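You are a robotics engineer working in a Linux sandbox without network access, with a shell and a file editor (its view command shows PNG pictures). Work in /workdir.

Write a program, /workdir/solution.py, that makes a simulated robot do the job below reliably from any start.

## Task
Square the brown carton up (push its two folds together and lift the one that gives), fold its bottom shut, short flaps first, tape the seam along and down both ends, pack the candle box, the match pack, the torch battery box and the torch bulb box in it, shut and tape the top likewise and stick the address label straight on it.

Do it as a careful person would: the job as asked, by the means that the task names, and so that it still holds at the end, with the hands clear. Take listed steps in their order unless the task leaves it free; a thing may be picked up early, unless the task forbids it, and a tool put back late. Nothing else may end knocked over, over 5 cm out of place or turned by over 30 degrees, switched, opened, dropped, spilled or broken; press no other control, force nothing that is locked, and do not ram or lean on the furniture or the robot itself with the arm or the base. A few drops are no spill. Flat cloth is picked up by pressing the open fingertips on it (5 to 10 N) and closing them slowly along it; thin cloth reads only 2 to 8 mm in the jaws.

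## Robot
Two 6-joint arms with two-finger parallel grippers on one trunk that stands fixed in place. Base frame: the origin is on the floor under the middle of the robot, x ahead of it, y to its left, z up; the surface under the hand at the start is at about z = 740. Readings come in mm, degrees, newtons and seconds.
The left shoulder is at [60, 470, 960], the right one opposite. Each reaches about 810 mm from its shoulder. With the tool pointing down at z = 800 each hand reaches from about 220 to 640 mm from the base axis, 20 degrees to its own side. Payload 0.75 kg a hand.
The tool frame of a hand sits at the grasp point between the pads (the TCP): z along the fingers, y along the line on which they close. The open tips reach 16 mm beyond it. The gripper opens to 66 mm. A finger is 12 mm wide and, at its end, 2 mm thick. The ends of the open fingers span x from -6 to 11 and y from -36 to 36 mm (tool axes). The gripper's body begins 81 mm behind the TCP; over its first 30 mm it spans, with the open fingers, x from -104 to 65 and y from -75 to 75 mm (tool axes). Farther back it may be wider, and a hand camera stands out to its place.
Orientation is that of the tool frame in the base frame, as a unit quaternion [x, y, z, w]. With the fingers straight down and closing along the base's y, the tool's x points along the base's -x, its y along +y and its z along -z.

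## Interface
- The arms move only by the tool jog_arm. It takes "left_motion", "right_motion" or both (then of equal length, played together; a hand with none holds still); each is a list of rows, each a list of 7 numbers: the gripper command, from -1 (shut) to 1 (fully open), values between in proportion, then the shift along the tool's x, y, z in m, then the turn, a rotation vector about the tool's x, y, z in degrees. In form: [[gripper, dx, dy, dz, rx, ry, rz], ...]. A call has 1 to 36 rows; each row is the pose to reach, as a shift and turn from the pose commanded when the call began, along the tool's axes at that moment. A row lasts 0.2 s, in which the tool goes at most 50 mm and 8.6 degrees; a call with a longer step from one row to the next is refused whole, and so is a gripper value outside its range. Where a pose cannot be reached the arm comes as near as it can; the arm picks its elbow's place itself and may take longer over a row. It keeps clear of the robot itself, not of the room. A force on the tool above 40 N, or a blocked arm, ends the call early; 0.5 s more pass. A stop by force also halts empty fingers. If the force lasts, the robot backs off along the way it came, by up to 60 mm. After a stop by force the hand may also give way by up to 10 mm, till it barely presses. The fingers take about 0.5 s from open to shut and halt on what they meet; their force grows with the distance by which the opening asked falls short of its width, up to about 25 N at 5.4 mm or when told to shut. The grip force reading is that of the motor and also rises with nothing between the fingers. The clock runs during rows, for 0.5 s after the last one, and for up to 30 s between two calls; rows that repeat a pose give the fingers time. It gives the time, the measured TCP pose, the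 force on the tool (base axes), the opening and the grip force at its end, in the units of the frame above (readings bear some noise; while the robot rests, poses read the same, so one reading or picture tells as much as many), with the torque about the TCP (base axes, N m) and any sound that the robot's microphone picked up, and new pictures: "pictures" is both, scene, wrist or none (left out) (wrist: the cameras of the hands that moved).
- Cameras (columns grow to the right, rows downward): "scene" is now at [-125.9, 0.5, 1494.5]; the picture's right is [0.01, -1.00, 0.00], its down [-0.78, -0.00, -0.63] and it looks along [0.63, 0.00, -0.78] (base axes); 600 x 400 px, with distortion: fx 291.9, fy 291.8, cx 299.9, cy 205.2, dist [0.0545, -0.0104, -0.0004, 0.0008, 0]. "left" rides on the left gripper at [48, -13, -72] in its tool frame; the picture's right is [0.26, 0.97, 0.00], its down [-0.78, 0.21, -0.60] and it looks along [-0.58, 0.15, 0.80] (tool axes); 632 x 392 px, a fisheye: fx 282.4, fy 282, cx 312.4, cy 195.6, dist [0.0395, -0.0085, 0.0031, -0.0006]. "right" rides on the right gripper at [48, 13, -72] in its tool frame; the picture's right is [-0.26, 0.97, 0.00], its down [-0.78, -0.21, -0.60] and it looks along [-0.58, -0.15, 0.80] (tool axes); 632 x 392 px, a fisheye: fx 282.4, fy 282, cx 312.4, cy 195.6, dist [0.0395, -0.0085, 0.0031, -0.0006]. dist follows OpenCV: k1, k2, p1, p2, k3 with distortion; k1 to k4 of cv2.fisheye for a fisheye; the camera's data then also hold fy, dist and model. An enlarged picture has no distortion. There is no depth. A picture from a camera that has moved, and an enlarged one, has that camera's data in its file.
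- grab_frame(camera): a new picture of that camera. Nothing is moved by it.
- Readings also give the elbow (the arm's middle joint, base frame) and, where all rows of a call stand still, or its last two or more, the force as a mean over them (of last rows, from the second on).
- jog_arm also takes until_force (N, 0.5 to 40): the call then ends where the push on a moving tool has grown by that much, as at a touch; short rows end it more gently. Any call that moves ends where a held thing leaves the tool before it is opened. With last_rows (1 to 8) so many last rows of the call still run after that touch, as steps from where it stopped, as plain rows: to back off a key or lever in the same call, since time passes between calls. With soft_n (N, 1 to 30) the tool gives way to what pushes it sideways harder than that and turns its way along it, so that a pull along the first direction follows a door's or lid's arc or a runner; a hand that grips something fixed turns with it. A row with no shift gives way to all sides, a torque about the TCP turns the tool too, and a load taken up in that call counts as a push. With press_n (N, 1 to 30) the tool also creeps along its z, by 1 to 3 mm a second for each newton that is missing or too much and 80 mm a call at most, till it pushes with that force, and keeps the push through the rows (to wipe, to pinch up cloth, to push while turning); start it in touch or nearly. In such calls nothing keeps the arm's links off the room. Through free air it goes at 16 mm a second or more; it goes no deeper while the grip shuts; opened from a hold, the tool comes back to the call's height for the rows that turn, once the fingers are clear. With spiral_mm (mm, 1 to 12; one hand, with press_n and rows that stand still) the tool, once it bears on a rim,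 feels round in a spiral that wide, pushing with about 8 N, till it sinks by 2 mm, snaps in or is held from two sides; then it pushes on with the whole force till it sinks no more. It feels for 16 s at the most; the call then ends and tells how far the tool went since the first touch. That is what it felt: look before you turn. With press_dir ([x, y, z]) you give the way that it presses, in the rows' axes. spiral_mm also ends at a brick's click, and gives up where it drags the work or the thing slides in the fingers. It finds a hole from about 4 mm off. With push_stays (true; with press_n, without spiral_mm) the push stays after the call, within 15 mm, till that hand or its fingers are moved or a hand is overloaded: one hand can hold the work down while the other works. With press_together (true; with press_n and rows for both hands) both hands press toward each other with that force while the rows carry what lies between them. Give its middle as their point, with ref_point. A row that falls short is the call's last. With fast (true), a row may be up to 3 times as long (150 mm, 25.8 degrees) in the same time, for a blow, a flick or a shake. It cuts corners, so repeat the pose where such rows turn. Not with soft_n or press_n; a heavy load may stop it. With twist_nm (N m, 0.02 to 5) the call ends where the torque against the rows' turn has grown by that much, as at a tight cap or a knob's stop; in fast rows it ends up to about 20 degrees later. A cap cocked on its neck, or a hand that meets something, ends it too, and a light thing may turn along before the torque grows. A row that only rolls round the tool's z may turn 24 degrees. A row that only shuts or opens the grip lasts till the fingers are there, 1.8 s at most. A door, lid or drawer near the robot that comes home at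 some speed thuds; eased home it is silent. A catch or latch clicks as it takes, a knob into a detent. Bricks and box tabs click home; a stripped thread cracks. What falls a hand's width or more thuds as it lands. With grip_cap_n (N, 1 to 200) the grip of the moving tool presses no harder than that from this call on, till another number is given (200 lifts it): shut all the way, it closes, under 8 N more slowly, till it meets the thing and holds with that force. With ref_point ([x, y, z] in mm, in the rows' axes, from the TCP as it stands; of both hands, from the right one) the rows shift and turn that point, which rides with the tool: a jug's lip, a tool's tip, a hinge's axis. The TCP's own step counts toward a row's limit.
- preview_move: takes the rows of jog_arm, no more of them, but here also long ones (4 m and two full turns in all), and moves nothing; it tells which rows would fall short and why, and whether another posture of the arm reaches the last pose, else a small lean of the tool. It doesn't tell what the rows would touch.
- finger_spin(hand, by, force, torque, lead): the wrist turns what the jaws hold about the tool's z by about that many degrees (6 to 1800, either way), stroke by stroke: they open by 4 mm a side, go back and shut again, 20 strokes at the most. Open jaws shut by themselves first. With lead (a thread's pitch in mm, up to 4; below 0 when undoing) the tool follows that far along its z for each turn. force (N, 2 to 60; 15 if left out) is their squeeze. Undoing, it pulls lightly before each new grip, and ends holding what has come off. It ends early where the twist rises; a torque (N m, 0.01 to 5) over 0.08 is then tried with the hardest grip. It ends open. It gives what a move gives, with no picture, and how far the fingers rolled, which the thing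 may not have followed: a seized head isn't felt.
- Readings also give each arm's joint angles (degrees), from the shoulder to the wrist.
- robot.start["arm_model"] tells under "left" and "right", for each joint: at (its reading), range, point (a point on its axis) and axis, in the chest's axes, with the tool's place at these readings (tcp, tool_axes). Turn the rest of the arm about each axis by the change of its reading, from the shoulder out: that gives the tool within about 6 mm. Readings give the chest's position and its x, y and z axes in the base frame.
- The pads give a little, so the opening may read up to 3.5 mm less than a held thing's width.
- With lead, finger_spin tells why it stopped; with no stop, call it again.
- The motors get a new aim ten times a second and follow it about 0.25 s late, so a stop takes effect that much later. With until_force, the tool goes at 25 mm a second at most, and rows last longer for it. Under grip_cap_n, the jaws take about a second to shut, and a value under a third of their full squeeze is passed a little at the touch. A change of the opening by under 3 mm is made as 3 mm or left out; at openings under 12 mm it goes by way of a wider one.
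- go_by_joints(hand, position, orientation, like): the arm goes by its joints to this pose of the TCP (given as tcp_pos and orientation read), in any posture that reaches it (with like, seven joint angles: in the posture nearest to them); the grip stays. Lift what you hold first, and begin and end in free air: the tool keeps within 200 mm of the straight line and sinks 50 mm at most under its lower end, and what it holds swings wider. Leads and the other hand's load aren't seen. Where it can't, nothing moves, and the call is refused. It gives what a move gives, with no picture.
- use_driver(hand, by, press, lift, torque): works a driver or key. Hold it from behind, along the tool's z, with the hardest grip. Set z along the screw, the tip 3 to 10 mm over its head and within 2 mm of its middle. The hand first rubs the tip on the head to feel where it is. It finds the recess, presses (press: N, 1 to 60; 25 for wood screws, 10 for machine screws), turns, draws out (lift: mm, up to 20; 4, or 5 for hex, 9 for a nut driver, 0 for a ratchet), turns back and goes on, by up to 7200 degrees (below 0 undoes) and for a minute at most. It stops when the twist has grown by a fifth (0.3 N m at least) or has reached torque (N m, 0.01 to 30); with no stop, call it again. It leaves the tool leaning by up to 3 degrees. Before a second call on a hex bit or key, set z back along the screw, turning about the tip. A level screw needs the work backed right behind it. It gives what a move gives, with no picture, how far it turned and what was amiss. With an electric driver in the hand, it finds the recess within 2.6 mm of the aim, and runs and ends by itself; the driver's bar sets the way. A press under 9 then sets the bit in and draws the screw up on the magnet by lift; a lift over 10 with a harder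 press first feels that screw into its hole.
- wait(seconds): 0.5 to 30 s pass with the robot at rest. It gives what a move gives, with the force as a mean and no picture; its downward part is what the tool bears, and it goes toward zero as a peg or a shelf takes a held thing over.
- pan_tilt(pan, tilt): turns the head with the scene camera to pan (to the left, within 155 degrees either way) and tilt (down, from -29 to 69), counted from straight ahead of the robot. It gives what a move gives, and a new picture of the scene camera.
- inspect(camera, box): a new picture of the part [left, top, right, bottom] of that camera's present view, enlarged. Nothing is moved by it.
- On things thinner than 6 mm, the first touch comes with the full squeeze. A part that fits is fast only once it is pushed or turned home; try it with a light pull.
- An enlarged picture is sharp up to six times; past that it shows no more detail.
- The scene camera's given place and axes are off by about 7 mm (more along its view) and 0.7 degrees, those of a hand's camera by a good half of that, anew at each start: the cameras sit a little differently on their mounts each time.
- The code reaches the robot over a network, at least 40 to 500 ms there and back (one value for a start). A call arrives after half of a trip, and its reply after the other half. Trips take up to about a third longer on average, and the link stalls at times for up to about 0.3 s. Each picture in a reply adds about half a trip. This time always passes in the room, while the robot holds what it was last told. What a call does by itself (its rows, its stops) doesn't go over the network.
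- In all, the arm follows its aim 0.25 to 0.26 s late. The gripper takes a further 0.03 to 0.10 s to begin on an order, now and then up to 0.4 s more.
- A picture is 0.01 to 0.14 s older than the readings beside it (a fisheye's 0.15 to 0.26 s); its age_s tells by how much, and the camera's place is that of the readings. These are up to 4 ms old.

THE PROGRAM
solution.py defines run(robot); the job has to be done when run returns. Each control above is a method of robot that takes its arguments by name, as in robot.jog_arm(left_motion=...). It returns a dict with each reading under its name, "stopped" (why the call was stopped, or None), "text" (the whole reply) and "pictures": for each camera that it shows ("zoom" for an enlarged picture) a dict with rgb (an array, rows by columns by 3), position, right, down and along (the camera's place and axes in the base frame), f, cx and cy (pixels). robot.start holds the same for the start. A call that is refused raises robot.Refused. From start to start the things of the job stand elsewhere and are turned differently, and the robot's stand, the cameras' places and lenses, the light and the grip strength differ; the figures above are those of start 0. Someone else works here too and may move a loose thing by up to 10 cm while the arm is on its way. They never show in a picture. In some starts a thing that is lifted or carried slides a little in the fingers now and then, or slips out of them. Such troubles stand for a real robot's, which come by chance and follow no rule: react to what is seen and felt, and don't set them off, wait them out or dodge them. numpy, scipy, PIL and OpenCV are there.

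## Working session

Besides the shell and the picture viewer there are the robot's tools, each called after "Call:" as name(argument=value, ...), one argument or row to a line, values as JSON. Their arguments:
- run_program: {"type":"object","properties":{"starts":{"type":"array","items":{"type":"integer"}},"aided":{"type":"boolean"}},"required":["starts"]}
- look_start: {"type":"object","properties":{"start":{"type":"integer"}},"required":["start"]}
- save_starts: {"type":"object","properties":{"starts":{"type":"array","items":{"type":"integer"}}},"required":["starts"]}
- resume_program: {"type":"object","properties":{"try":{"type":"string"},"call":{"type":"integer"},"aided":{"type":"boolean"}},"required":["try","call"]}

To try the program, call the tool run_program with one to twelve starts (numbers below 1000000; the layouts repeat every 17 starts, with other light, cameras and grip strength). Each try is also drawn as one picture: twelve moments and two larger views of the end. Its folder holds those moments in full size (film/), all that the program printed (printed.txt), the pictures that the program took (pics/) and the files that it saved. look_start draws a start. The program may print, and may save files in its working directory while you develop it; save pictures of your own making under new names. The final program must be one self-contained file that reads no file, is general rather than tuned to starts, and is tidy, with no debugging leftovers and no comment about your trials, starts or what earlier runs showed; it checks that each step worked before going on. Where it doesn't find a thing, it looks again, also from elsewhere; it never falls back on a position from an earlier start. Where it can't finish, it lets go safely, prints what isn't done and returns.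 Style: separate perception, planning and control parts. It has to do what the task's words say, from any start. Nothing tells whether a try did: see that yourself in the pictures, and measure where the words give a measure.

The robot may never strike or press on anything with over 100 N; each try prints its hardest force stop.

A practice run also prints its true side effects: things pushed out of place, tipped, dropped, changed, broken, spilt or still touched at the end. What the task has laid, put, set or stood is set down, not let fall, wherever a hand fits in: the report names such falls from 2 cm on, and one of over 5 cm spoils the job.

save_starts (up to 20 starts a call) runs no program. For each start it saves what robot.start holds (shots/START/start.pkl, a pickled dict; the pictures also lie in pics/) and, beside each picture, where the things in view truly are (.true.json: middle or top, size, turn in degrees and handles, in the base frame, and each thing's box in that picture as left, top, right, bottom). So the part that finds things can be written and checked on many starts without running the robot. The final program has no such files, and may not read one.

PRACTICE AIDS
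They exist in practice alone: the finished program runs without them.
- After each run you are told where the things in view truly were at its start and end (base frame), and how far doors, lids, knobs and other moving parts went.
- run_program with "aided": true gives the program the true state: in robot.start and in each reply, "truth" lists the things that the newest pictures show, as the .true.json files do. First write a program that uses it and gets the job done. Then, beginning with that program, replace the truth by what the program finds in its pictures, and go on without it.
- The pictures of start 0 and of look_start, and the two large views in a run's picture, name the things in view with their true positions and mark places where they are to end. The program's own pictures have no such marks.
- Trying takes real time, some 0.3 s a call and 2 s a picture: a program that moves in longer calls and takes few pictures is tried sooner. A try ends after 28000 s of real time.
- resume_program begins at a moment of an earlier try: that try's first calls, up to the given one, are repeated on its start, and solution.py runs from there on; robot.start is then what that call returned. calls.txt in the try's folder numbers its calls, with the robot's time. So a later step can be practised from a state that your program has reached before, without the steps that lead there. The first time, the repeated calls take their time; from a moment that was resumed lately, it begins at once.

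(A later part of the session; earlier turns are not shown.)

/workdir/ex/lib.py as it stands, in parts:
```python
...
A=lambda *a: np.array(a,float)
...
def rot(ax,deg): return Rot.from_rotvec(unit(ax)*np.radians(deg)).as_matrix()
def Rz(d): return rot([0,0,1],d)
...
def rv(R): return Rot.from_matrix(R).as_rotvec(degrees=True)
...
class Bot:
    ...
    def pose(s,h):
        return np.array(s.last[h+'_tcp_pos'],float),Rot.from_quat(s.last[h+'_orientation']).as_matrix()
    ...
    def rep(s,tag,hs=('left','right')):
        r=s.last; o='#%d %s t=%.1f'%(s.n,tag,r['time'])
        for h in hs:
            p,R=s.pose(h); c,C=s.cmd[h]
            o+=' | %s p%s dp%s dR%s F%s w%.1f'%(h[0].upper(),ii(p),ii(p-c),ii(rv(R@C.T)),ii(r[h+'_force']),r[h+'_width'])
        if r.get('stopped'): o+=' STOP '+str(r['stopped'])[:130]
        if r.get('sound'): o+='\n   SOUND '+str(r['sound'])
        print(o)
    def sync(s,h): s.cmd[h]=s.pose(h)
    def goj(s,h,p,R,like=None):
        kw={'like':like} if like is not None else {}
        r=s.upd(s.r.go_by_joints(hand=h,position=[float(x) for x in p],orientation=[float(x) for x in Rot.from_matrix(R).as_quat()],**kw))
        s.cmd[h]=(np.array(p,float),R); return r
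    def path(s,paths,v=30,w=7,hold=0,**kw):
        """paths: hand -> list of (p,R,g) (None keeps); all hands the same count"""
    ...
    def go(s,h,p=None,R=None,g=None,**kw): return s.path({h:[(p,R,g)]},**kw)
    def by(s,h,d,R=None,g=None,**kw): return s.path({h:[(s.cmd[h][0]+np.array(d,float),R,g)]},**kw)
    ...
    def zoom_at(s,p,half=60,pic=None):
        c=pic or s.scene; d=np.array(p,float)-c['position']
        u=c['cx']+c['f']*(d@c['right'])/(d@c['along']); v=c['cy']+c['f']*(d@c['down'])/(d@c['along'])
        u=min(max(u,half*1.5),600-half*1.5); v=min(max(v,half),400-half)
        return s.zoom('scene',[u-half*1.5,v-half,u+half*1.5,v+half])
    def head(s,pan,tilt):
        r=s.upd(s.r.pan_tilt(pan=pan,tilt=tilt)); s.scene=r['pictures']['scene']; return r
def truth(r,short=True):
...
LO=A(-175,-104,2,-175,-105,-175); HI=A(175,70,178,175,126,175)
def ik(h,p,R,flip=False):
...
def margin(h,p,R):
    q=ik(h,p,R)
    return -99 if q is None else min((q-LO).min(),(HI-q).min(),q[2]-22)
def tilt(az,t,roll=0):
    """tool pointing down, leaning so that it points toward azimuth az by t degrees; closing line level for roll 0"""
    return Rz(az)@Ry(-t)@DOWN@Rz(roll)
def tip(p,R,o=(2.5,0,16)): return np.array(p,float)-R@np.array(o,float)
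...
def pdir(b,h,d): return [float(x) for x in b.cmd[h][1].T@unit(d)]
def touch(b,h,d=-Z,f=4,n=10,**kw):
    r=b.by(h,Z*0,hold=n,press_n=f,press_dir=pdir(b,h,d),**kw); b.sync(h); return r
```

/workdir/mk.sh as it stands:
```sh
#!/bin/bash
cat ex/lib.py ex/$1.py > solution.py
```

Call:
resume_program(
  try="020_start7",
  call=18,
  aided=true,
)

```text
start 7: the program ran to its end; ended at 58 s after 13 calls; force stops 1, the hardest at 43 N; side effects: gp carton right is still touched; gp carton left top is still touched; gp candles is still touched; picture: runs/021_start7/film.png
truly, at the start (base frame, mm): brown carton middle [330.0, -265.0, 742.0], turned -90.0 degrees; candle box middle [289.0, 45.0, 758.0], turned -2.0 degrees; brown carton inside top [285.0, -265.0, 823.0], turned -90.0 degrees; match pack middle [525.0, -58.0, 755.0], turned 92.0 degrees; torch battery box middle [397.0, 58.0, 755.0], turned -83.0 degrees; torch bulb box middle [463.0, 220.0, 757.0], turned -5.0 degrees; address label middle [541.0, 89.0, 815.0], turned -95.0 degrees; brown carton left wall middle [330.0, -230.0, 748.0], turned to 2.0 degrees (shut 90.0, open 0.0); brown carton left top flap middle [417.0, -231.0, 748.0], turned to 0.0 degrees (shut 90.0, open 0.0); brown carton left bottom flap middle [243.0, -230.0, 748.0], turned to 0.0 degrees (shut 90.0, open 0.0); brown carton front top flap middle [421.0, -266.0, 742.0], turned to 0.0 degrees (shut 90.0, open 0.0); brown carton front bottom flap middle [238.0, -265.0, 742.0], turned to 0.0 degrees (shut 90.0, open 0.0); label feeder middle [566.0, 87.0, 777.0], turned -95.0 degrees; brown carton back wall middle [328.0, -425.0, 751.0], turned to 178.0 degrees (shut 90.0, open 0.0); brown carton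 back top flap middle [420.0, -426.0, 751.0], turned to 0.0 degrees (shut 90.0, open 0.0); brown carton back bottom flap middle [237.0, -425.0, 751.0], turned to 0.0 degrees (shut 90.0, open 0.0)
truly, at the end (base frame, mm): brown carton middle [317.0, -213.0, 756.0], turned -86.0 degrees; candle box middle [279.0, 74.0, 758.0], turned 4.0 degrees; brown carton inside top [271.0, -206.0, 837.0], turned -86.0 degrees; match pack middle [525.0, -58.0, 755.0], turned 92.0 degrees; torch battery box middle [397.0, 58.0, 755.0], turned -83.0 degrees; torch bulb box middle [463.0, 220.0, 757.0], turned -5.0 degrees; address label middle [541.0, 89.0, 815.0], turned -95.0 degrees; brown carton right wall middle [328.0, -385.0, 827.0], turned to 36.8 degrees (shut 90.0, open 0.0); brown carton back wall middle [324.0, -327.0, 871.0], turned to 143.2 degrees (shut 90.0, open 0.0); brown carton left wall middle [313.0, -155.0, 801.0], turned to 36.8 degrees (shut 90.0, open 0.0); brown carton right top flap middle [415.0, -380.0, 827.0], turned to 0.0 degrees (shut 90.0, open 0.0); brown carton left top flap middle [400.0, -150.0, 801.0], turned to 1.4 degrees (shut 90.0, open 0.0); brown carton right bottom flap middle [241.0, -391.0, 826.0], turned to -0.0 degrees (shut 90.0, open 0.0); brown carton back top flap middle [415.0, -321.0, 872.0], turned to 0.0 degrees (shut 90.0, open 0.0); brown carton back bottom flap middle [233.0, -333.0, 871.0], turned to 0.2 degrees (shut 90.0, open 0.0); brown carton left bottom flap middle [226.0, -161.0, 800.0], turned to 0.0 degrees (shut 90.0, open 0.0)
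truly, parts that move: brown carton left wall turns from 90 (shut) to 0 (open) degrees: 2 at the start, 2 to 76.3 on the way, 36.8 at the end; brown carton left top flap turns from 90 (shut) to 0 (open) degrees: 0 at the start, 0 to 5.7 on the way, 1.4 at the end; brown carton left bottom flap turns from 90 (shut) to 0 (open) degrees: 0 at the start, 0 to 0 on the way, 0 at the end; brown carton front top flap turns from 90 (shut) to 0 (open) degrees: 0 at the start, -1.1 to 0 on the way, -1 at the end; brown carton front bottom flap turns from 90 (shut) to 0 (open) degrees: 0 at the start, 0 to 0.1 on the way, 0.1 at the end; brown carton back wall turns from 90 (shut) to 0 (open) degrees: 178 at the start, 103.7 to 178 on the way, 143.2 at the end; brown carton back top flap turns from 90 (shut) to 0 (open) degrees: 0 at the start, 0 to 0 on the way, 0 at the end; brown carton back bottom flap turns from 90 (shut) to 0 (open) degrees: 0 at the start, 0 to 0.2 on the way, 0.2 at the end
#2 back t=39.3 | L p(334,-126,764) dp(-22,-11,0) dR(0,0,-2) F(-3,7,6) w65.9 | R p(315,-526,856) dp(-3,1,-4) dR(1,0,0) F(-6,5,2) w66.0
   TRUTH carton [305, -252, 744] y-89 t1; bbf=0; bw=153; lw=26
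#4 under t=43.1 | L p(334,-126,764) dp(-22,-11,0) dR(0,0,-2) F(-3,6,5) w65.9 | R p(318,-478,805) dp(0,-2,-2) dR(1,-1,0) F(1,-2,4) w54.0
   TRUTH carton [305, -252, 744] y-89 t1; bbf=0; bw=153; lw=26
#6 65 t=47.6 | L p(334,-126,764) dp(-22,-11,0) dR(0,1,-1) F(-4,10,6) w66.0 | R p(321,-427,879) dp(3,-19,-4) dR(-1,-1,-2) F(5,-19,0) w59.0
   TRUTH carton [307, -253, 754] y-88 t4; bbf=0; bw=128; ltf=0; lw=51
#8 88 t=50.8 | L p(335,-125,763) dp(-21,-10,-1) dR(0,2,0) F(-3,4,3) w65.9 | R p(334,-412,899) dp(0,0,0) dR(0,0,0) F(-6,-7,6) w62.0 STOP stopped in row 9 (right hand): the force on the tool passed its limit at 43 N (the readings are from after the stop); the commande
   TRUTH carton [313, -252, 759] y-86 t6; bbf=0; bw=123; ftf=-1; ltf=5; lw=56
#10 press t=54.0 | L p(335,-125,763) dp(-21,-10,-1) dR(0,2,0) F(-4,4,4) w65.7 | R p(336,-415,895) dp(0,0,0) dR(0,0,0) F(-3,-13,11) w61.4
   TRUTH carton [315, -253, 756] y-85 t5; bbf=0; bw=123; ftf=-1; ltf=5; lw=56
#12 left off t=57.3 | L p(331,-86,764) dp(0,0,0) dR(0,0,0) F(0,2,1) w66.0 | R p(334,-406,877) dp(-2,9,-18) dR(0,1,1) F(2,-1,4) w54.2 STOP stopped in row 4 (right hand): the held thing left the tool; the commanded pose is now the measured one
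   TRUTH carton [317, -213, 756] y-86 t7; bbf=0; bw=143; fbf=0; ftf=-1; ltf=1; lw=36
```

```bash
cd /workdir; python3 mont.py last 3 0.9 $(ls runs/021*/pics | grep png | tail -5 | head -3 | cut -c1-3 | sed 's/^0*//')
```

```text
runs/021_start7 (1620, 356) 3
```

View /workdir/m.png

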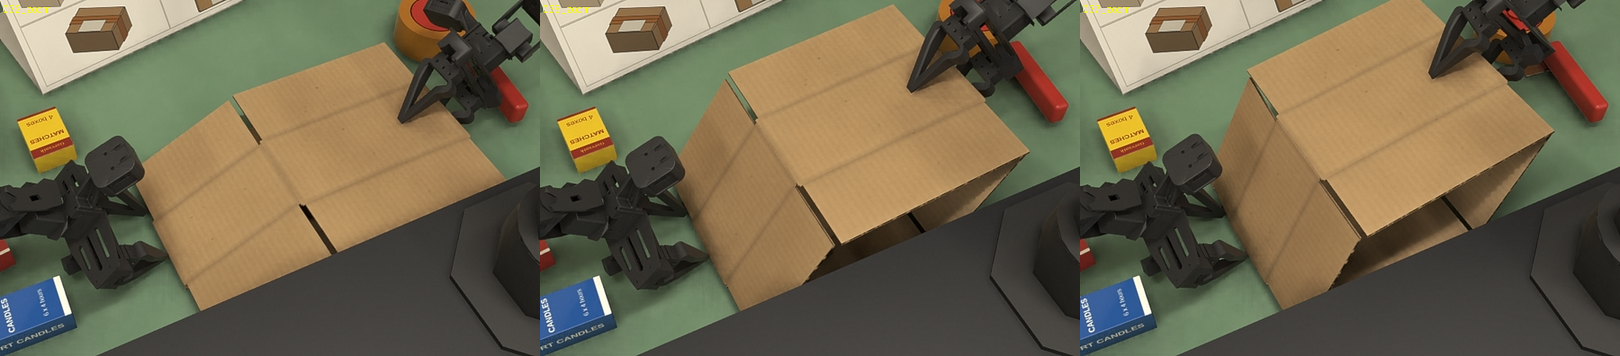

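```bash
cd /workdir; cat > ex/e5.py <<'E'
def run(robot):
    b=Bot(robot); e1=A(0,-1,0); c=A(318,-243,740)
    RR=lambda t: tilt(90,t,90); LOW=(0,-33,16)
    b.cmd['right']=(A(322,-382,931),RR(45))
    b.head(-25,52); look=lambda: truth(b.zoom_at(c+e1*30+Z*70,66))
    robot.wait(seconds=30); robot.wait(seconds=30); look()
    W=lambda t,r: c+e1*(115+r*np.cos(np.radians(t)))+Z*(r*np.sin(np.radians(t)))
    b.path({'right':[(tip(W(t,160),RR(45),LOW),RR(45),None) for t in (60,45,30)]+[(tip(W(27,220),RR(45),LOW),RR(45),None)]},v=10); b.rep('back'); T=look()
    c=A(*T['brown carton']['centre'][:2],742); t0=T['brown carton left wall']['now']
    RB=tilt(-90,35); BAR=(13,0,-8)
    bar=lambda t,r=162: (tip(W(t,r),RB,BAR),RB,1)
    p=bar(t0)[0]
    print(ik('right',p,RB))
    b.path({'right':[(p+e1*25+Z*110,tilt(90,0,90),1),(p+e1*25+Z*90,RB,1),(p+e1*18,RB,1)]},v=15); b.rep('near'); look()
    b.path({'right':[bar(t0,156)]+[bar(t,156) for t in (40,50,60)]},v=6); b.rep('60'); look()
    def arc(t1,t2,f):
        tm=np.radians((t1+t2)/2); d=-(e1*np.cos(tm)+Z*np.sin(tm))
        b.by('right',W(t2,160)-W(t1,160),v=4,hold=3,press_n=f,press_dir=pdir(b,'right',d)); b.rep('arc%d'%t2); b.sync('right'); return look()
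    T=arc(60,78,6); t=T['brown carton left wall']['now']
    T=arc(t,88,10)
    touch(b,'right',f=12,n=4,push_stays=True); b.rep('press')
    pl=b.pose('left')[0]; b.sync('left')
    b.path({'left':[(pl-e1*20+Z*30,None,None),(pl-e1*200+Z*200,None,None)]},v=15); b.rep('left off'); T=look()
    t=T['brown carton left wall']['now']
    if t<60: return
    T=arc(t,108,10)
    c=A(*T['brown carton']['centre'][:2],742); t=T['brown carton left wall']['now']
    if t<95: return
    p0=b.cmd['right'][0]-W(t,160)
    for ths in ((120,130),(138,145)):
        b.path({'right':[(p0+W(t,158),None,None) for t in ths]},v=6); b.rep('arc %d'%ths[-1],['right']); look()
    b.path({'right':[(p0+W(t,r),None,None) for t,r in ((130,162),(110,168),(90,175),(75,230))]},v=10); b.rep('off'); look()
    robot.wait(seconds=20); look()
E
./mk.sh e5
```

```text
(no output)
```

Call:
resume_program(
  try="020_start7",
  call=18,
  aided=true,
)

```text
start 7: the program ran to its end; ended at 170 s after 27 calls; force stops 1, the hardest at 41 N; side effects: none; picture: runs/022_start7/film.png
truly, at the start (base frame, mm): brown carton middle [330.0, -265.0, 742.0], turned -90.0 degrees; candle box middle [289.0, 45.0, 758.0], turned -2.0 degrees; brown carton inside top [285.0, -265.0, 823.0], turned -90.0 degrees; match pack middle [525.0, -58.0, 755.0], turned 92.0 degrees; torch battery box middle [397.0, 58.0, 755.0], turned -83.0 degrees; torch bulb box middle [463.0, 220.0, 757.0], turned -5.0 degrees; address label middle [541.0, 89.0, 815.0], turned -95.0 degrees; brown carton left wall middle [330.0, -230.0, 748.0], turned to 2.0 degrees (shut 90.0, open 0.0); brown carton left top flap middle [417.0, -231.0, 748.0], turned to 0.0 degrees (shut 90.0, open 0.0); brown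 carton left bottom flap middle [243.0, -230.0, 748.0], turned to 0.0 degrees (shut 90.0, open 0.0); brown carton front top flap middle [421.0, -266.0, 742.0], turned to 0.0 degrees (shut 90.0, open 0.0); brown carton front bottom flap middle [238.0, -265.0, 742.0], turned to 0.0 degrees (shut 90.0, open 0.0); label feeder middle [566.0, 87.0, 777.0], turned -95.0 degrees; brown carton back wall middle [328.0, -425.0, 751.0], turned to 178.0 degrees (shut 90.0, open 0.0); brown carton back top flap middle [420.0, -426.0, 751.0], turned to 0.0 degrees (shut 90.0, open 0.0); brown carton back bottom flap middle [237.0, -425.0, 751.0], turned to 0.0 degrees (shut 90.0, open 0.0)
truly, at the end (base frame, mm): brown carton middle [314.0, -231.0, 742.0], turned -88.0 degrees; candle box middle [287.0, 50.0, 758.0], turned -1.0 degrees; match pack middle [525.0, -58.0, 755.0], turned 92.0 degrees; torch battery box middle [397.0, 58.0, 755.0], turned -83.0 degrees; torch bulb box middle [463.0, 220.0, 757.0], turned -5.0 degrees; address label middle [541.0, 89.0, 815.0], turned -95.0 degrees; brown carton right wall middle [318.0, -352.0, 823.0], turned to 86.5 degrees (shut 90.0, open 0.0); brown carton right bottom flap middle [231.0, -356.0, 823.0], turned to -0.0 degrees (shut 90.0, open 0.0); brown carton right top flap middle [405.0, -349.0, 823.0], turned to 0.0 degrees (shut 90.0, open 0.0); brown carton back wall middle [314.0, -241.0, 905.0], turned to 93.5 degrees (shut 90.0, open 0.0); brown carton left wall middle [310.0, -119.0, 824.0], turned to 86.5 degrees (shut 90.0, open 0.0); brown carton back bottom flap middle [223.0, -244.0, 905.0], turned to 0.2 degrees (shut 90.0, open 0.0); brown carton left top flap middle [397.0, -117.0, 824.0], turned to 1.3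 degrees (shut 90.0, open 0.0); brown carton back top flap middle [405.0, -237.0, 905.0], turned to 0.0 degrees (shut 90.0, open 0.0); brown carton left bottom flap middle [222.0, -123.0, 824.0], turned to 0.7 degrees (shut 90.0, open 0.0); red tape gun middle [442.0, -627.0, 769.0], turned -6.0 degrees
truly, parts that move: brown carton left wall turns from 90 (shut) to 0 (open) degrees: 2 at the start, 2 to 135 on the way, 86.5 at the end; brown carton left top flap turns from 90 (shut) to 0 (open) degrees: 0 at the start, 0 to 1.5 on the way, 1.3 at the end; brown carton left bottom flap turns from 90 (shut) to 0 (open) degrees: 0 at the start, 0 to 0.7 on the way, 0.7 at the end; brown carton front top flap turns from 90 (shut) to 0 (open) degrees: 0 at the start, 0 to 0 on the way, 0 at the end; brown carton front bottom flap turns from 90 (shut) to 0 (open) degrees: 0 at the start, 0 to 0.2 on the way, 0.2 at the end; brown carton back wall turns from 90 (shut) to 0 (open) degrees: 178 at the start, 45 to 178 on the way, 93.5 at the end; brown carton back top flap turns from 90 (shut) to 0 (open) degrees: 0 at the start, 0 to 0 on the way, 0 at the end; brown carton back bottom flap turns from 90 (shut) to 0 (open) degrees: 0 at the start, 0 to 0.2 on the way, 0.2 at the end
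, -243, 745] y-91 t2; bw=103; lw=76; rw=76
#3 back t=102.1 | L p(337,-125,764) dp(-19,-10,0) dR(0,0,-1) F(-2,7,6) w65.8 | R p(315,-542,870) dp(-3,0,-4) dR(1,0,0) F(-4,5,2) w66.0
   TRUTH carton [305, -251, 744] y-89 t1; bw=150; lw=29; rw=29
[ 14.4   8.7 141.6 -46.4  50.1 141.3]
#5 near t=109.2 | L p(337,-125,764) dp(-19,-10,0) dR(0,0,-1) F(-4,6,5) w65.8 | R p(305,-542,822) dp(0,-2,-2) dR(0,-1,0) F(2,1,4) w66.0
   TRUTH carton [305, -252, 744] y-89 t1; bw=150; lw=29; rw=29
#7 60 t=114.5 | L p(337,-125,764) dp(-19,-10,0) dR(0,0,-2) F(-4,9,7) w66.0 | R p(299,-475,875) dp(-6,-16,-3) dR(-1,1,-1) F(-2,-10,4) w66.0
   TRUTH carton [305, -251, 744] y-89 t1; bbf=0; bw=123; lw=56; rw=56
#9 arc78 t=119.2 | L p(337,-125,764) dp(-19,-10,0) dR(0,0,-2) F(-4,11,7) w66.0 | R p(301,-423,898) dp(-4,-10,2) dR(-1,0,0) F(-6,-9,8) w65.8
   TRUTH carton [306, -252, 745] y-89 t2; bbf=0; bw=102; ltf=1; lw=77; rw=77
#11 arc88 t=123.0 | L p(337,-125,764) dp(-19,-10,0) dR(0,0,-1) F(-2,8,6) w66.0 | R p(302,-391,897) dp(1,3,-5) dR(0,0,0) F(-4,-6,8) w66.0
   TRUTH carton [306, -252, 745] y-89 t2; bbf=0; bw=88; ltf=1; lw=91; rw=91
#13 press t=125.6 | L p(337,-125,764) dp(-19,-10,0) dR(0,0,-1) F(-3,7,5) w65.9 | R p(304,-389,892) dp(0,0,0) dR(0,0,0) F(-3,-3,15) w66.0
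#14 left off t=130.5 | L p(332,72,955) dp(-6,-3,-8) dR(0,0,-1) F(8,-8,-3) w66.0 | R p(305,-386,886) dp(1,3,-7) dR(0,0,0) F(1,1,16) w66.0
   TRUTH carton [306, -248, 742] y-89 t0; bbf=0; bw=85; ltf=1; lw=94; rw=94
#16 arc108 t=134.6 | L p(332,72,955) dp(-6,-3,-9) dR(0,0,-1) F(7,-8,-4) w66.0 | R p(304,-347,877) dp(0,4,-8) dR(1,0,1) F(-4,-2,13) w65.8
   TRUTH carton [306, -247, 742] y-88 t0; bbf=0; bw=71; fbf=0; ltf=1; lw=109; rw=109
#18 arc 130 t=138.3 | R p(304,-303,843) dp(0,-5,-4) dR(-1,0,-1) F(-4,-6,3) w66.0
   TRUTH carton [308, -242, 742] y-89 t0; bbf=0; bw=49; fbf=0; ltf=1; lw=130; rw=130
#20 arc 145 t=141.1 | R p(310,-283,835) dp(0,0,0) dR(0,0,0) F(5,6,4) w66.0 STOP stopped in row 8 (right hand): the force on the tool passed its limit at 41 N (the readings are from after the stop); the commande
   TRUTH carton [314, -231, 742] y-88 t0; bbf=0; bw=45; fbf=0; lw=135; rw=135
#22 off t=147.2 | L p(331,72,955) dp(-6,-3,-9) dR(0,0,-1) F(0,-2,-1) w66.0 | R p(302,-458,946) dp(-2,0,-2) dR(0,0,0) F(7,4,-2) w66.0
   TRUTH carton [314, -231, 742] y-88 t0; bbf=0; bw=93; lbf=0; ltf=1; lw=86; rw=86; gun [442, -627, 769] y-6 t0
   TRUTH carton [314, -231, 742] y-88 t0; bbf=0; bw=93; lbf=0; ltf=1; lw=86; rw=86; gun [442, -627, 769] y-6 t0
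```

```bash
cd /workdir
cp ex/e5.py ex/overbend.py; tail -1 runs/022_start7/calls.txt; python3 - <<'E'
exec(open('ex/lib.py').read())
for cx,cy in ((370,-230),(370,-180),(340,-150),(400,-200)):
  for yaw in (-110,-90,-75,-60,-50):
    e1=Rz(yaw)[:,0]; o=[]
    for h,sg in (('left',-1),('right',1)):
        m=[]
        for roll,z in ((-90,858),(-90,930),(-45,930),(0,930),(0,871),(90,930),(180,930),(-180,930)):
            Re=tilt(yaw if sg<0 else yaw+180,90); R=rot(-e1,roll)@Re
            p=tip(A(cx,cy,z)+sg*e1*110,R); m.append(int(margin(h,p,R)))
        o.append(m)
    print(cx,cy,yaw,o, ik('right',p,Re)[3:].round(), ik('left',A(cx,cy,900)-e1*126,tilt(yaw,90)))
E
```

```text
45 169.3 s inspect
370 -230 -110 [[-3, 6, 6, 5, -1, 4, 5, 5], [31, 27, 27, 6, -3, 28, 27, 27]] [  92.   90. -170.] [  43.1   68.1   44.8   99.4   68.8 -114.7]
370 -230 -90 [[14, 24, 3, 24, 16, 23, 23, 23], [29, 29, 14, 20, 11, 29, 29, 29]] [  76.   97. -155.] [  50.4   50.1   83.4  129.7   56.  -146.1]
370 -230 -75 [[13, 15, 15, 9, 6, 16, 15, 15], [23, 20, 6, 20, 22, 20, 21, 21]] [  69.  105. -146.] [  59.6   45.    95.1  160.3   51.8 -167.5]
370 -230 -60 [[8, 9, 9, 4, 2, 8, 9, 9], [14, 10, -1, 10, 13, 10, 10, 10]] [  65.  115. -138.] [  70.6   44.6   96.1 -166.4   51.5  171.4]
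370 -230 -50 [[16, 27, 27, 20, 15, 27, 26, 26], [6, 3, -2, 3, 5, 3, 3, 3]] [  64.  123. -133.] [  77.4   46.9   90.8 -145.    53.3  157.2]
370 -180 -110 [[4, 14, 8, 14, 6, 13, 13, 13], [29, 25, 25, 4, -1, 26, 25, 25]] [ 105.   88. -172.] [  39.2   59.9   62.   100.5   73.8 -123.5]
370 -180 -90 [[18, 29, 6, 28, 20, 28, 28, 28], [29, 33, 15, 20, 10, 33, 33, 33]] [  84.   93. -156.] [  46.3   45.2   94.5  128.6   62.2 -149.7]
370 -180 -75 [[15, 17, 18, 8, 5, 18, 18, 18], [24, 25, 5, 25, 22, 25, 25, 25]] [  75.  101. -146.] [  56.1   40.2  106.4  157.7   58.6 -167.9]
370 -180 -60 [[4, 5, 5, 0, 0, 4, 5, 5], [15, 15, -3, 14, 17, 15, 15, 15]] [  69.  111. -137.] [  68.2   39.4  108.4 -170.3   58.2  174.9]
370 -180 -50 [[22, 27, 27, 14, 10, 26, 26, 26], [8, 7, 0, 7, 9, 7, 7, 7]] [  68.  119. -130.] [  75.9   41.2  104.2 -149.4   59.2  163.2]
340 -150 -110 [[12, 21, 0, 21, 13, 20, 21, 21], [24, 19, 19, 0, 4, 20, 19, 19]] [ 115.   88. -177.] [  38.7   52.5   78.2  102.5   75.9 -132.2]
340 -150 -90 [[22, 34, 12, 23, 17, 33, 33, 33], [30, 35, 19, 16, 5, 35, 35, 35]] [  89.   90. -160.] [  46.4   40.5  105.9  131.2   66.3 -155.3]
340 -150 -75 [[13, 15, 15, 5, 2, 15, 15, 15], [26, 28, 9, 26, 18, 28, 28, 28]] [  78.   97. -149.] [  57.3   36.3  116.5  160.3   64.1 -171.1]
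340 -150 -60 [[7, 8, 7, 1, 0, 7, 7, 7], [19, 19, 0, 19, 21, 19, 19, 19]] [  71.  107. -140.] [  70.9   35.8  117.7 -167.9   64.   174.6]
340 -150 -50 [[25, 29, 29, 13, 8, 28, 28, 28], [13, 11, -3, 11, 13, 11, 11, 11]] [  69.  114. -134.] [  79.2   37.6  113.1 -147.3   64.7  164.7]
400 -200 -110 [[-4, 5, 5, 4, -2, 3, 4, 4], [31, 31, 26, 9, -2, 32, 32, 32]] [ 101.   87. -167.] [  38.9   69.    42.8   97.3   72.5 -113. ]
400 -200 -90 [[14, 24, 0, 24, 16, 23, 23, 23], [27, 31, 11, 24, 15, 31, 31, 31]] [  82.   94. -152.] [  45.4   49.8   84.   125.1   59.1 -143.9]
400 -200 -75 [[19, 21, 21, 12, 9, 22, 21, 21], [21, 22, 1, 22, 23, 22, 22, 22]] [  74.  103. -142.] [  54.3   43.9   97.5  154.2   54.4 -164.3]
400 -200 -60 [[1, 2, 2, 0, -1, 1, 2, 2], [11, 11, -2, 11, 13, 11, 11, 11]] [  70.  114. -132.] [  65.5   42.6  100.6 -173.2   53.4  175.9]
400 -200 -50 [[19, 24, 24, 14, 10, 24, 24, 24], [3, 3, 3, 3, 4, 3, 3, 3]] [  70.  123. -124.] [  72.7   44.2   96.9 -151.7   54.6  162.7]
```

```bash
cd /workdir; python3 - <<'E'
s=open('ex/lib.py').read()
s=s.replace("""        for h in hs:
            m=[margin(h,p,R) for p,R,g in rows[h]]
            if min(m)<0: print('WARN margin',h,round(min(m)),int(np.argmin(m)),len(m),ik(h,*rows[h][int(np.argmin(m))][:2]))
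""","""        for h in hs:
            m,k,q=follow(h,s.q(h),rows[h])
            if m<0: print('WARN margin',h,round(m),k,len(rows[h]),q)
""")
s=s.replace("""    def sync(s,h)""","""    def q(s,h): return np.array(s.last[h+'_joint angles'],float)[[0,1,3,4,5,6]]
    def gof(s,h,p,R,flip=False):
        q=ik(h,p,R,flip); return s.goj(h,p,R,[float(x) for x in np.insert(q,2,0)])
    def sync(s,h)""")
s+='''
def follow(h,q,rows):
    worst=(999,0,q)
    for k,r in enumerate(rows):
        c=[ik(h,r[0],r[1],f) for f in (False,True)]
        if c[0] is None: return -99,k,None
        c=[q+(x-q+180)%360-180 for x in c]; q=min(c,key=lambda x:abs(x-q).sum())
        m=min((q-LO).min(),(HI-q).min(),q[2]-22)
        if m<worst[0]: worst=(m,k,q)
    return worst
def carton(T):
    """frame of the tube from the true flap pivots: centre, long axis, bottom direction"""
    return {n.replace('brown carton ',''):t for n,t in T.items() if n.startswith('brown carton ')}
'''
open('ex/lib.py','w').write(s)
E
python3 - <<'E'
exec(open('/workdir/ex/lib.py').read())
e1=A(0,-1,0)
for h,sg in (('left',-1),('right',1)):
  for r0 in (0,180):
    for fl in (False,True):
        Re=tilt(-90 if sg<0 else 90,90,r0)
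        print(h,r0,fl,[ik(h,tip(A(370,-220,900)+sg*e1*110,Re),rot(-e1,roll)@Re,fl)[3:].round() for roll in (-90,-45,0)])
E
cat > ex/e6.py <<'E'
def run(robot):
    b=Bot(robot); c=A(312,-236,740); yaw=-88; e1=Rz(yaw)[:,0]
    b.head(-25,48); look=lambda p: truth(b.zoom_at(p,80))
    Re={'left':tilt(yaw,90),'right':tilt(yaw+180,90,180)}; sg={'left':-1,'right':1}
    def P(h,m,d,roll):
        R=rot(-e1,roll)@Re[h]; return tip(m+sg[h]*e1*d,R),R,1
    m=c+Z*122
    b.go('right',b.cmd['right'][0]+Z*80+e1*30)
    for h in Re: b.gof(h,*P(h,m+Z*110,190,-90)[:2],flip=h=='left')
    b.path({h:[P(h,m,160,-90),P(h,m,128,-90)] for h in Re},v=15,hold=1); b.rep('near'); look(m)
    r=b.path({h:[P(h,m,128,-90)] for h in Re},hold=12,press_n=5,press_together=True); b.rep('squeeze'); print(r['text'].split('\n')[0][:300]); look(m)
    for h in Re: b.sync(h)
    def carry(steps):
        p0={h:b.cmd[h] for h in Re}; mid=(p0['left'][0]+p0['right'][0])/2
        r=b.path({h:[(mid+d+rot(-e1,a)@(p0[h][0]-mid),rot(-e1,a)@p0[h][1],1) for d,a in steps] for h in Re},v=12,w=6,press_n=5,press_together=True)
        b.rep('carry')
        for h in Re: b.sync(h)
    carry([(A(10,0,30),0),(A(50,20,75),0)]); look(m+Z*50)
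    carry([(A(0,0,0),a) for a in (45,90)]); T=look(m+Z*70)
    carry([(A(0,0,-68),0)]); T=look(m+Z*70)
    b.path({h:[(b.cmd[h][0]+sg[h]*e1*40,None,None)] for h in Re},v=6); b.rep('off'); T=look(m+Z*70)
    for n,t in carton(T).items(): print(n,t.get('centre',t.get('top')),t.get('pivot'),t.get('axis'))
E
./mk.sh e6
```

```text
left 0 False [array([130.,  57., 123.]), array([130.,  57., 168.]), array([ 130.,   57., -147.])]
left 0 True [array([-50., -57., -57.]), array([-50., -57., -12.]), array([-50., -57.,  33.])]
left 180 False [array([130.,  57., -57.]), array([130.,  57., -12.]), array([130.,  57.,  33.])]
left 180 True [array([-50., -57., 123.]), array([-50., -57., 168.]), array([ -50.,  -57., -147.])]
right 0 False [array([ 77.,  95., 111.]), array([ 77.,  95., 156.]), array([  77.,   95., -159.])]
right 0 True [array([-103.,  -95.,  -69.]), array([-103.,  -95.,  -24.]), array([-103.,  -95.,   21.])]
right 180 False [array([ 77.,  95., -70.]), array([ 77.,  95., -25.]), array([77., 95., 20.])]
right 180 True [array([-103.,  -95.,  110.]), array([-103.,  -95.,  155.]), array([-103.,  -95., -160.])]
```

Call:
resume_program(
  try="022_start7",
  call=45,
  aided=true,
)

```text
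start 7: the program ran to its end; ended at 201 s after 16 calls; force stops 1, the hardest at 41 N; side effects: none; picture: runs/023_start7/film.png
truly, at the start (base frame, mm): brown carton middle [330.0, -265.0, 742.0], turned -90.0 degrees; candle box middle [289.0, 45.0, 758.0], turned -2.0 degrees; brown carton inside top [285.0, -265.0, 823.0], turned -90.0 degrees; match pack middle [525.0, -58.0, 755.0], turned 92.0 degrees; torch battery box middle [397.0, 58.0, 755.0], turned -83.0 degrees; torch bulb box middle [463.0, 220.0, 757.0], turned -5.0 degrees; address label middle [541.0, 89.0, 815.0], turned -95.0 degrees; brown carton left wall middle [330.0, -230.0, 748.0], turned to 2.0 degrees (shut 90.0, open 0.0); brown carton left top flap middle [417.0, -231.0, 748.0], turned to 0.0 degrees (shut 90.0, open 0.0); brown carton left bottom flap middle [243.0, -230.0, 748.0], turned to 0.0 degrees (shut 90.0, open 0.0); brown carton front top flap middle [421.0, -266.0, 742.0], turned to 0.0 degrees (shut 90.0, open 0.0); brown carton front bottom flap middle [238.0, -265.0, 742.0], turned to 0.0 degrees (shut 90.0, open 0.0); label feeder middle [566.0, 87.0, 777.0], turned -95.0 degrees; brown carton back wall middle [328.0, -425.0, 751.0], turned to 178.0 degrees (shut 90.0, open 0.0); brown carton back top flap middle [420.0, -426.0, 751.0], turned to 0.0 degrees (shut 90.0, open 0.0); brown carton back bottom flap middle [237.0, -425.0, 751.0], turned to 0.0 degrees (shut 90.0, open 0.0)
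truly, at the end (base frame, mm): brown carton middle [392.0, -208.0, 742.0], turned -86.0 degrees; candle box middle [287.0, 50.0, 758.0], turned -1.0 degrees; match pack middle [525.0, -56.0, 755.0], turned 91.0 degrees; torch battery box middle [397.0, 58.0, 755.0], turned -83.0 degrees; torch bulb box middle [463.0, 220.0, 757.0], turned -5.0 degrees; address label middle [541.0, 89.0, 815.0], turned -95.0 degrees; brown carton right wall middle [401.0, -330.0, 823.0], turned to 86.5 degrees (shut 90.0, open 0.0); brown carton left bottom flap middle [297.0, -103.0, 824.0], turned to 0.7 degrees (shut 90.0, open 0.0); brown carton right bottom flap middle [314.0, -335.0, 823.0], turned to 1.4 degrees (shut 90.0, open 0.0); brown carton left wall middle [384.0, -97.0, 824.0], turned to 86.5 degrees (shut 90.0, open 0.0); brown carton right top flap middle [488.0, -323.0, 823.0], turned to -0.1 degrees (shut 90.0, open 0.0); brown carton left top flap middle [471.0, -91.0, 824.0], turned to 1.3 degrees (shut 90.0, open 0.0); brown carton back wall middle [393.0, -218.0, 905.0], turned to 93.5 degrees (shut 90.0, open 0.0); brown carton back bottom flap middle [302.0, -225.0, 905.0], turned to 0.2 degrees (shut 90.0, open 0.0); brown carton back top flap middle [484.0, -211.0, 905.0], turned to 0.0 degrees (shut 90.0, open 0.0); brown carton front bottom flap middle [301.0, -215.0, 742.0], turned to 0.2 degrees (shut 90.0, open 0.0)
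truly, parts that move: brown carton left wall turns from 90 (shut) to 0 (open) degrees: 2 at the start, 2 to 135 on the way, 86.5 at the end; brown carton left top flap turns from 90 (shut) to 0 (open) degrees: 0 at the start, 0 to 2.2 on the way, 1.3 at the end; brown carton left bottom flap turns from 90 (shut) to 0 (open) degrees: 0 at the start, 0 to 0.7 on the way, 0.7 at the end; brown carton front top flap turns from 90 (shut) to 0 (open) degrees: 0 at the start, 0 to 0 on the way, 0 at the end; brown carton front bottom flap turns from 90 (shut) to 0 (open) degrees: 0 at the start, 0 to 0.2 on the way, 0.2 at the end; brown carton back wall turns from 90 (shut) to 0 (open) degrees: 178 at the start, 45 to 178 on the way, 93.5 at the end; brown carton back top flap turns from 90 (shut) to 0 (open) degrees: 0 at the start, 0 to 0 on the way, 0 at the end; brown carton back bottom flap turns from 90 (shut) to 0 (open) degrees: 0 at the start, 0 to 0.2 on the way, 0.2 at the end
#5 near t=182.4 | L p(303,-90,854) dp(-2,2,-8) dR(1,0,0) F(-5,8,5) w66.0 | R p(320,-383,860) dp(0,-3,-2) dR(0,0,0) F(3,-2,2) w66.0
   TRUTH carton [314, -231, 742] y-88 t0; bbf=0; bw=93; fbf=0; lbf=0; ltf=1; lw=86; rw=86
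#7 squeeze t=186.5 | L p(307,-102,853) dp(3,-10,-9) dR(1,0,0) F(-6,16,8) w65.3 | R p(321,-373,859) dp(2,7,-3) dR(0,0,-1) F(3,-9,1) w65.7
time: 186.5
   TRUTH carton [317, -235, 742] y-88 t0; bbf=0; bw=90; fbf=0; lbf=0; ltf=1; lw=89; rw=89
#9 carry t=189.8 | L p(364,-81,902) dp(7,2,-26) dR(2,1,1) F(-1,9,-8) w65.7 | R p(370,-354,928) dp(-2,-1,-5) dR(0,1,-2) F(0,-10,-6) w66.0
   TRUTH carton [367, -216, 800] y-90 t5; bbf=0; bw=95; lbf=0; ltf=1; lw=84; rw=84
#11 carry t=194.8 | L p(366,-80,933) dp(17,1,20) dR(-2,-2,2) F(1,10,1) w66.0 | R p(388,-355,924) dp(3,-1,6) dR(0,-3,-1) F(-8,-12,4) w66.0
   TRUTH carton [330, -221, 808] y-86 t33; bbf=0; bw=91; lbf=0; ltf=2; lw=88; rbf=1; rw=88
#13 carry t=197.5 | L p(358,-80,881) dp(-8,0,16) dR(-1,0,-1) F(-7,18,12) w65.5 | R p(385,-354,860) dp(-3,1,4) dR(1,2,1) F(-6,-12,12) w66.0
   TRUTH carton [394, -209, 742] y-86 t0; bbf=0; bw=93; fbf=0; lbf=0; ltf=1; lw=87; rbf=3; rtf=0; rw=87
#15 off t=200.4 | L p(335,-51,859) dp(-22,-11,-22) dR(2,2,-2) F(5,-8,-9) w66.0 | R p(382,-378,855) dp(-4,16,-5) dR(-1,1,3) F(-6,4,4) w66.0
   TRUTH carton [392, -208, 742] y-86 t0; bbf=0; bw=93; fbf=0; lbf=0; ltf=1; lw=86; rbf=1; rtf=0; rw=86
right wall [401.0, -330.0, 823.0] [401.0, -323.0, 743.0] [-1.0, -0.07, 0.0]
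left bottom flap [297.0, -103.0, 824.0] [337.0, -100.0, 824.0] [0.0, -0.06, 1.0]
right bottom flap [314.0, -335.0, 823.0] [355.0, -333.0, 823.0] [0.0, 0.06, -1.0]
left wall [384.0, -97.0, 824.0] [385.0, -103.0, 903.0] [-1.0, -0.07, 0.0]
right top flap [488.0, -323.0, 823.0] [448.0, -326.0, 823.0] [0.0, -0.06, 1.0]
left top flap [471.0, -91.0, 824.0] [431.0, -93.0, 824.0] [0.0, 0.06, -1.0]
back wall [393.0, -218.0, 905.0] [401.0, -333.0, 903.0] [-1.0, -0.07, 0.0]
back bottom flap [302.0, -225.0, 905.0] [342.0, -222.0, 905.0] [0.07, -1.0, 0.0]
back top flap [484.0, -211.0, 905.0] [444.0, -214.0, 905.0] [-0.07, 1.0, 0.0]
front bottom flap [301.0, -215.0, 742.0] [342.0, -212.0, 742.0] [-0.07, 1.0, 0.0]
```

```bash
cd /workdir; python3 mont.py last 3 0.9 $(ls runs/023*/pics | grep png | tail -5 | head -3 | cut -c1-3 | sed 's/^0*//')
```

```text
runs/023_start7 (1620, 356) 3
```

View /workdir/m.png

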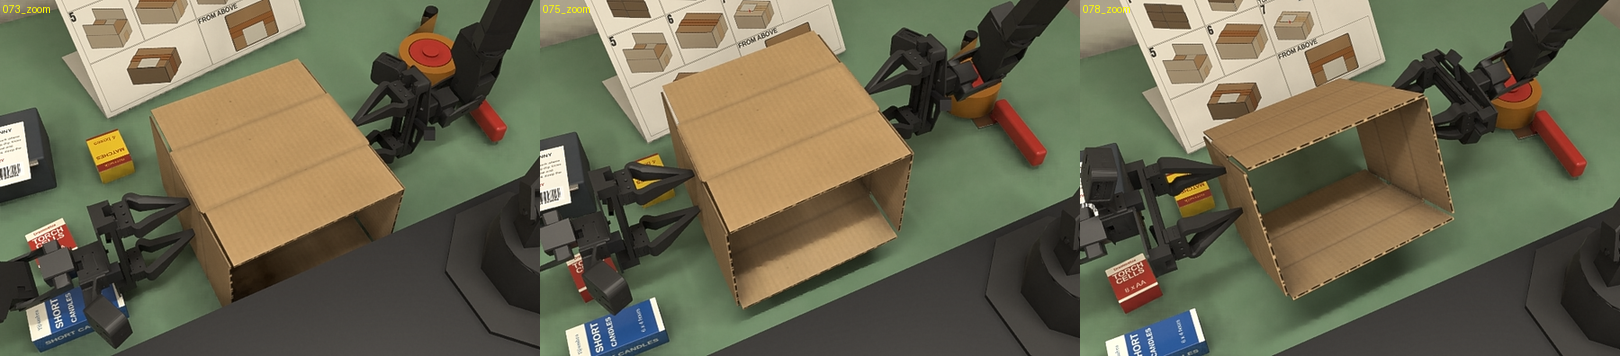

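```bash
cd /workdir; cat > ex/e6.py <<'E'
def tumble(b,e1,piv,corners,end,rolls,sense=1,look=None):
    """piv: pivot point in the carton; corners: (near,up) offsets of the section's corners from it; the near side goes up"""
    sg={'left':-1,'right':1}; yaw=np.degrees(np.arctan2(e1[1],e1[0])); H=('left','right')
    RR=lambda h,a: tilt(yaw if h=='left' else yaw+180,65,rolls[h]+sg[h]*a*1.05*sense)
    P=lambda h,m,d,a: (tip(m+sg[h]*e1*d,RR(h,a)),RR(h,a),-1)
    for h in H:
        p,R,_=P(h,piv+Z*150,190,0); f=max((0,1),key=lambda f:follow(h,ik(h,p,R,f),[P(h,piv+Z*60,115,a) for a in range(0,91,15)])[0])
        b.gof(h,p,R,f)
    b.path({h:[P(h,piv+Z*10,160,0),P(h,piv,132,0)] for h in H},v=15,hold=1); b.rep('near')
    sag={'left':Z*8,'right':Z*3}
    b.path({h:[(b.cmd[h][0]+(b.cmd[h][0]+sag[h]-b.pose(h)[0])*A(1,0,1),None,None)] for h in H},hold=1)
    r=b.path({h:[(None,None,None)] for h in H},hold=12,press_n=6,press_together=True); b.rep('squeeze'); print(r['text'][-500:]); look(piv)
    depth=lambda a: max(-(n*np.sin(np.radians(a*sense))+u*np.cos(np.radians(a))) for n,u in corners)
    for angs,gap in (((0,10,20),12),((35,50),12),((65,80,90),12),((90,),-3)):
        for h in H: b.cmd[h]=(b.pose(h)[0],b.cmd[h][1])
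        d={h:abs((b.pose('left')[0]-b.pose('right')[0])@e1)/2-14.5 for h in H}
        def m(a):
            q=piv+(end-piv)*min(1,a/50); q[2]=740+depth(a)+gap; return q
        b.path({h:[P(h,m(a)+sag[h],d[h],a) for a in angs] for h in H},v=10,w=5,press_n=6,press_together=True); b.rep('turn%d'%angs[-1]); look(m(angs[-1]))
    for h in H: b.cmd[h]=(b.pose(h)[0],b.cmd[h][1])
    b.path({h:[(b.cmd[h][0]+sg[h]*e1*60,None,None),(b.cmd[h][0]+sg[h]*e1*90+Z*120,None,None)] for h in H},v=8); b.rep('off')
def run(robot):
    b=Bot(robot); c=A(314,-236,740); yaw=-88; e1=Rz(yaw)[:,0]; near=Rz(yaw)[:,1]*-1
    b.head(-25,48); look=lambda p: truth(b.zoom_at(p,80))
    b.go('right',b.cmd['right'][0]+Z*80+e1*30)
    tumble(b,e1,c+Z*83+near*30,[(101,-83),(-161,-83),(-161,83),(101,83)],A(370,-200,0),{'left':90,'right':90},look=look)
    T=look(A(370,-200,870))
    for n,t in carton(T).items(): print(n,t.get('centre',t.get('top')),t.get('pivot'),t.get('axis'))
E
./mk.sh e6; python3 - <<'E'
exec(open('/workdir/ex/lib.py').read())
for h,az,sg in (('left',-88,-1),('right',92,1)):
    for r0 in (90,-90):
        R0=tilt(az,65,r0); R1=tilt(az,65,r0+sg*90)
        print(h,r0,rv(R1@R0.T),'x end',R1[:,0],[[ik(h,A(370,-200-sg*130,880),R,f)[3:].round() for R in (R0,R1)] for f in (0,1)])
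E
```

```text
left 90 [-2.8 81.5 38. ] x end [-0.   0.4 -0.9] [[array([102.,  35., 147.]), array([ 102.,   35., -123.])], [array([-78., -35., -33.]), array([-78., -35.,  57.])]]
left -90 [-2.8 81.5 38. ] x end [ 0.  -0.4  0.9] [[array([102.,  35., -33.]), array([102.,  35.,  57.])], [array([-78., -35., 147.]), array([ -78.,  -35., -123.])]]
right 90 [ -2.8  81.5 -38. ] x end [-0.   0.4  0.9] [[array([ 69.,  74., -57.]), array([69., 74., 33.])], [array([-111.,  -74.,  123.]), array([-111.,  -74., -147.])]]
right -90 [ -2.8  81.5 -38. ] x end [ 0.  -0.4 -0.9] [[array([ 69.,  74., 123.]), array([  69.,   74., -147.])], [array([-111.,  -74.,  -57.]), array([-111.,  -74.,   33.])]]
```

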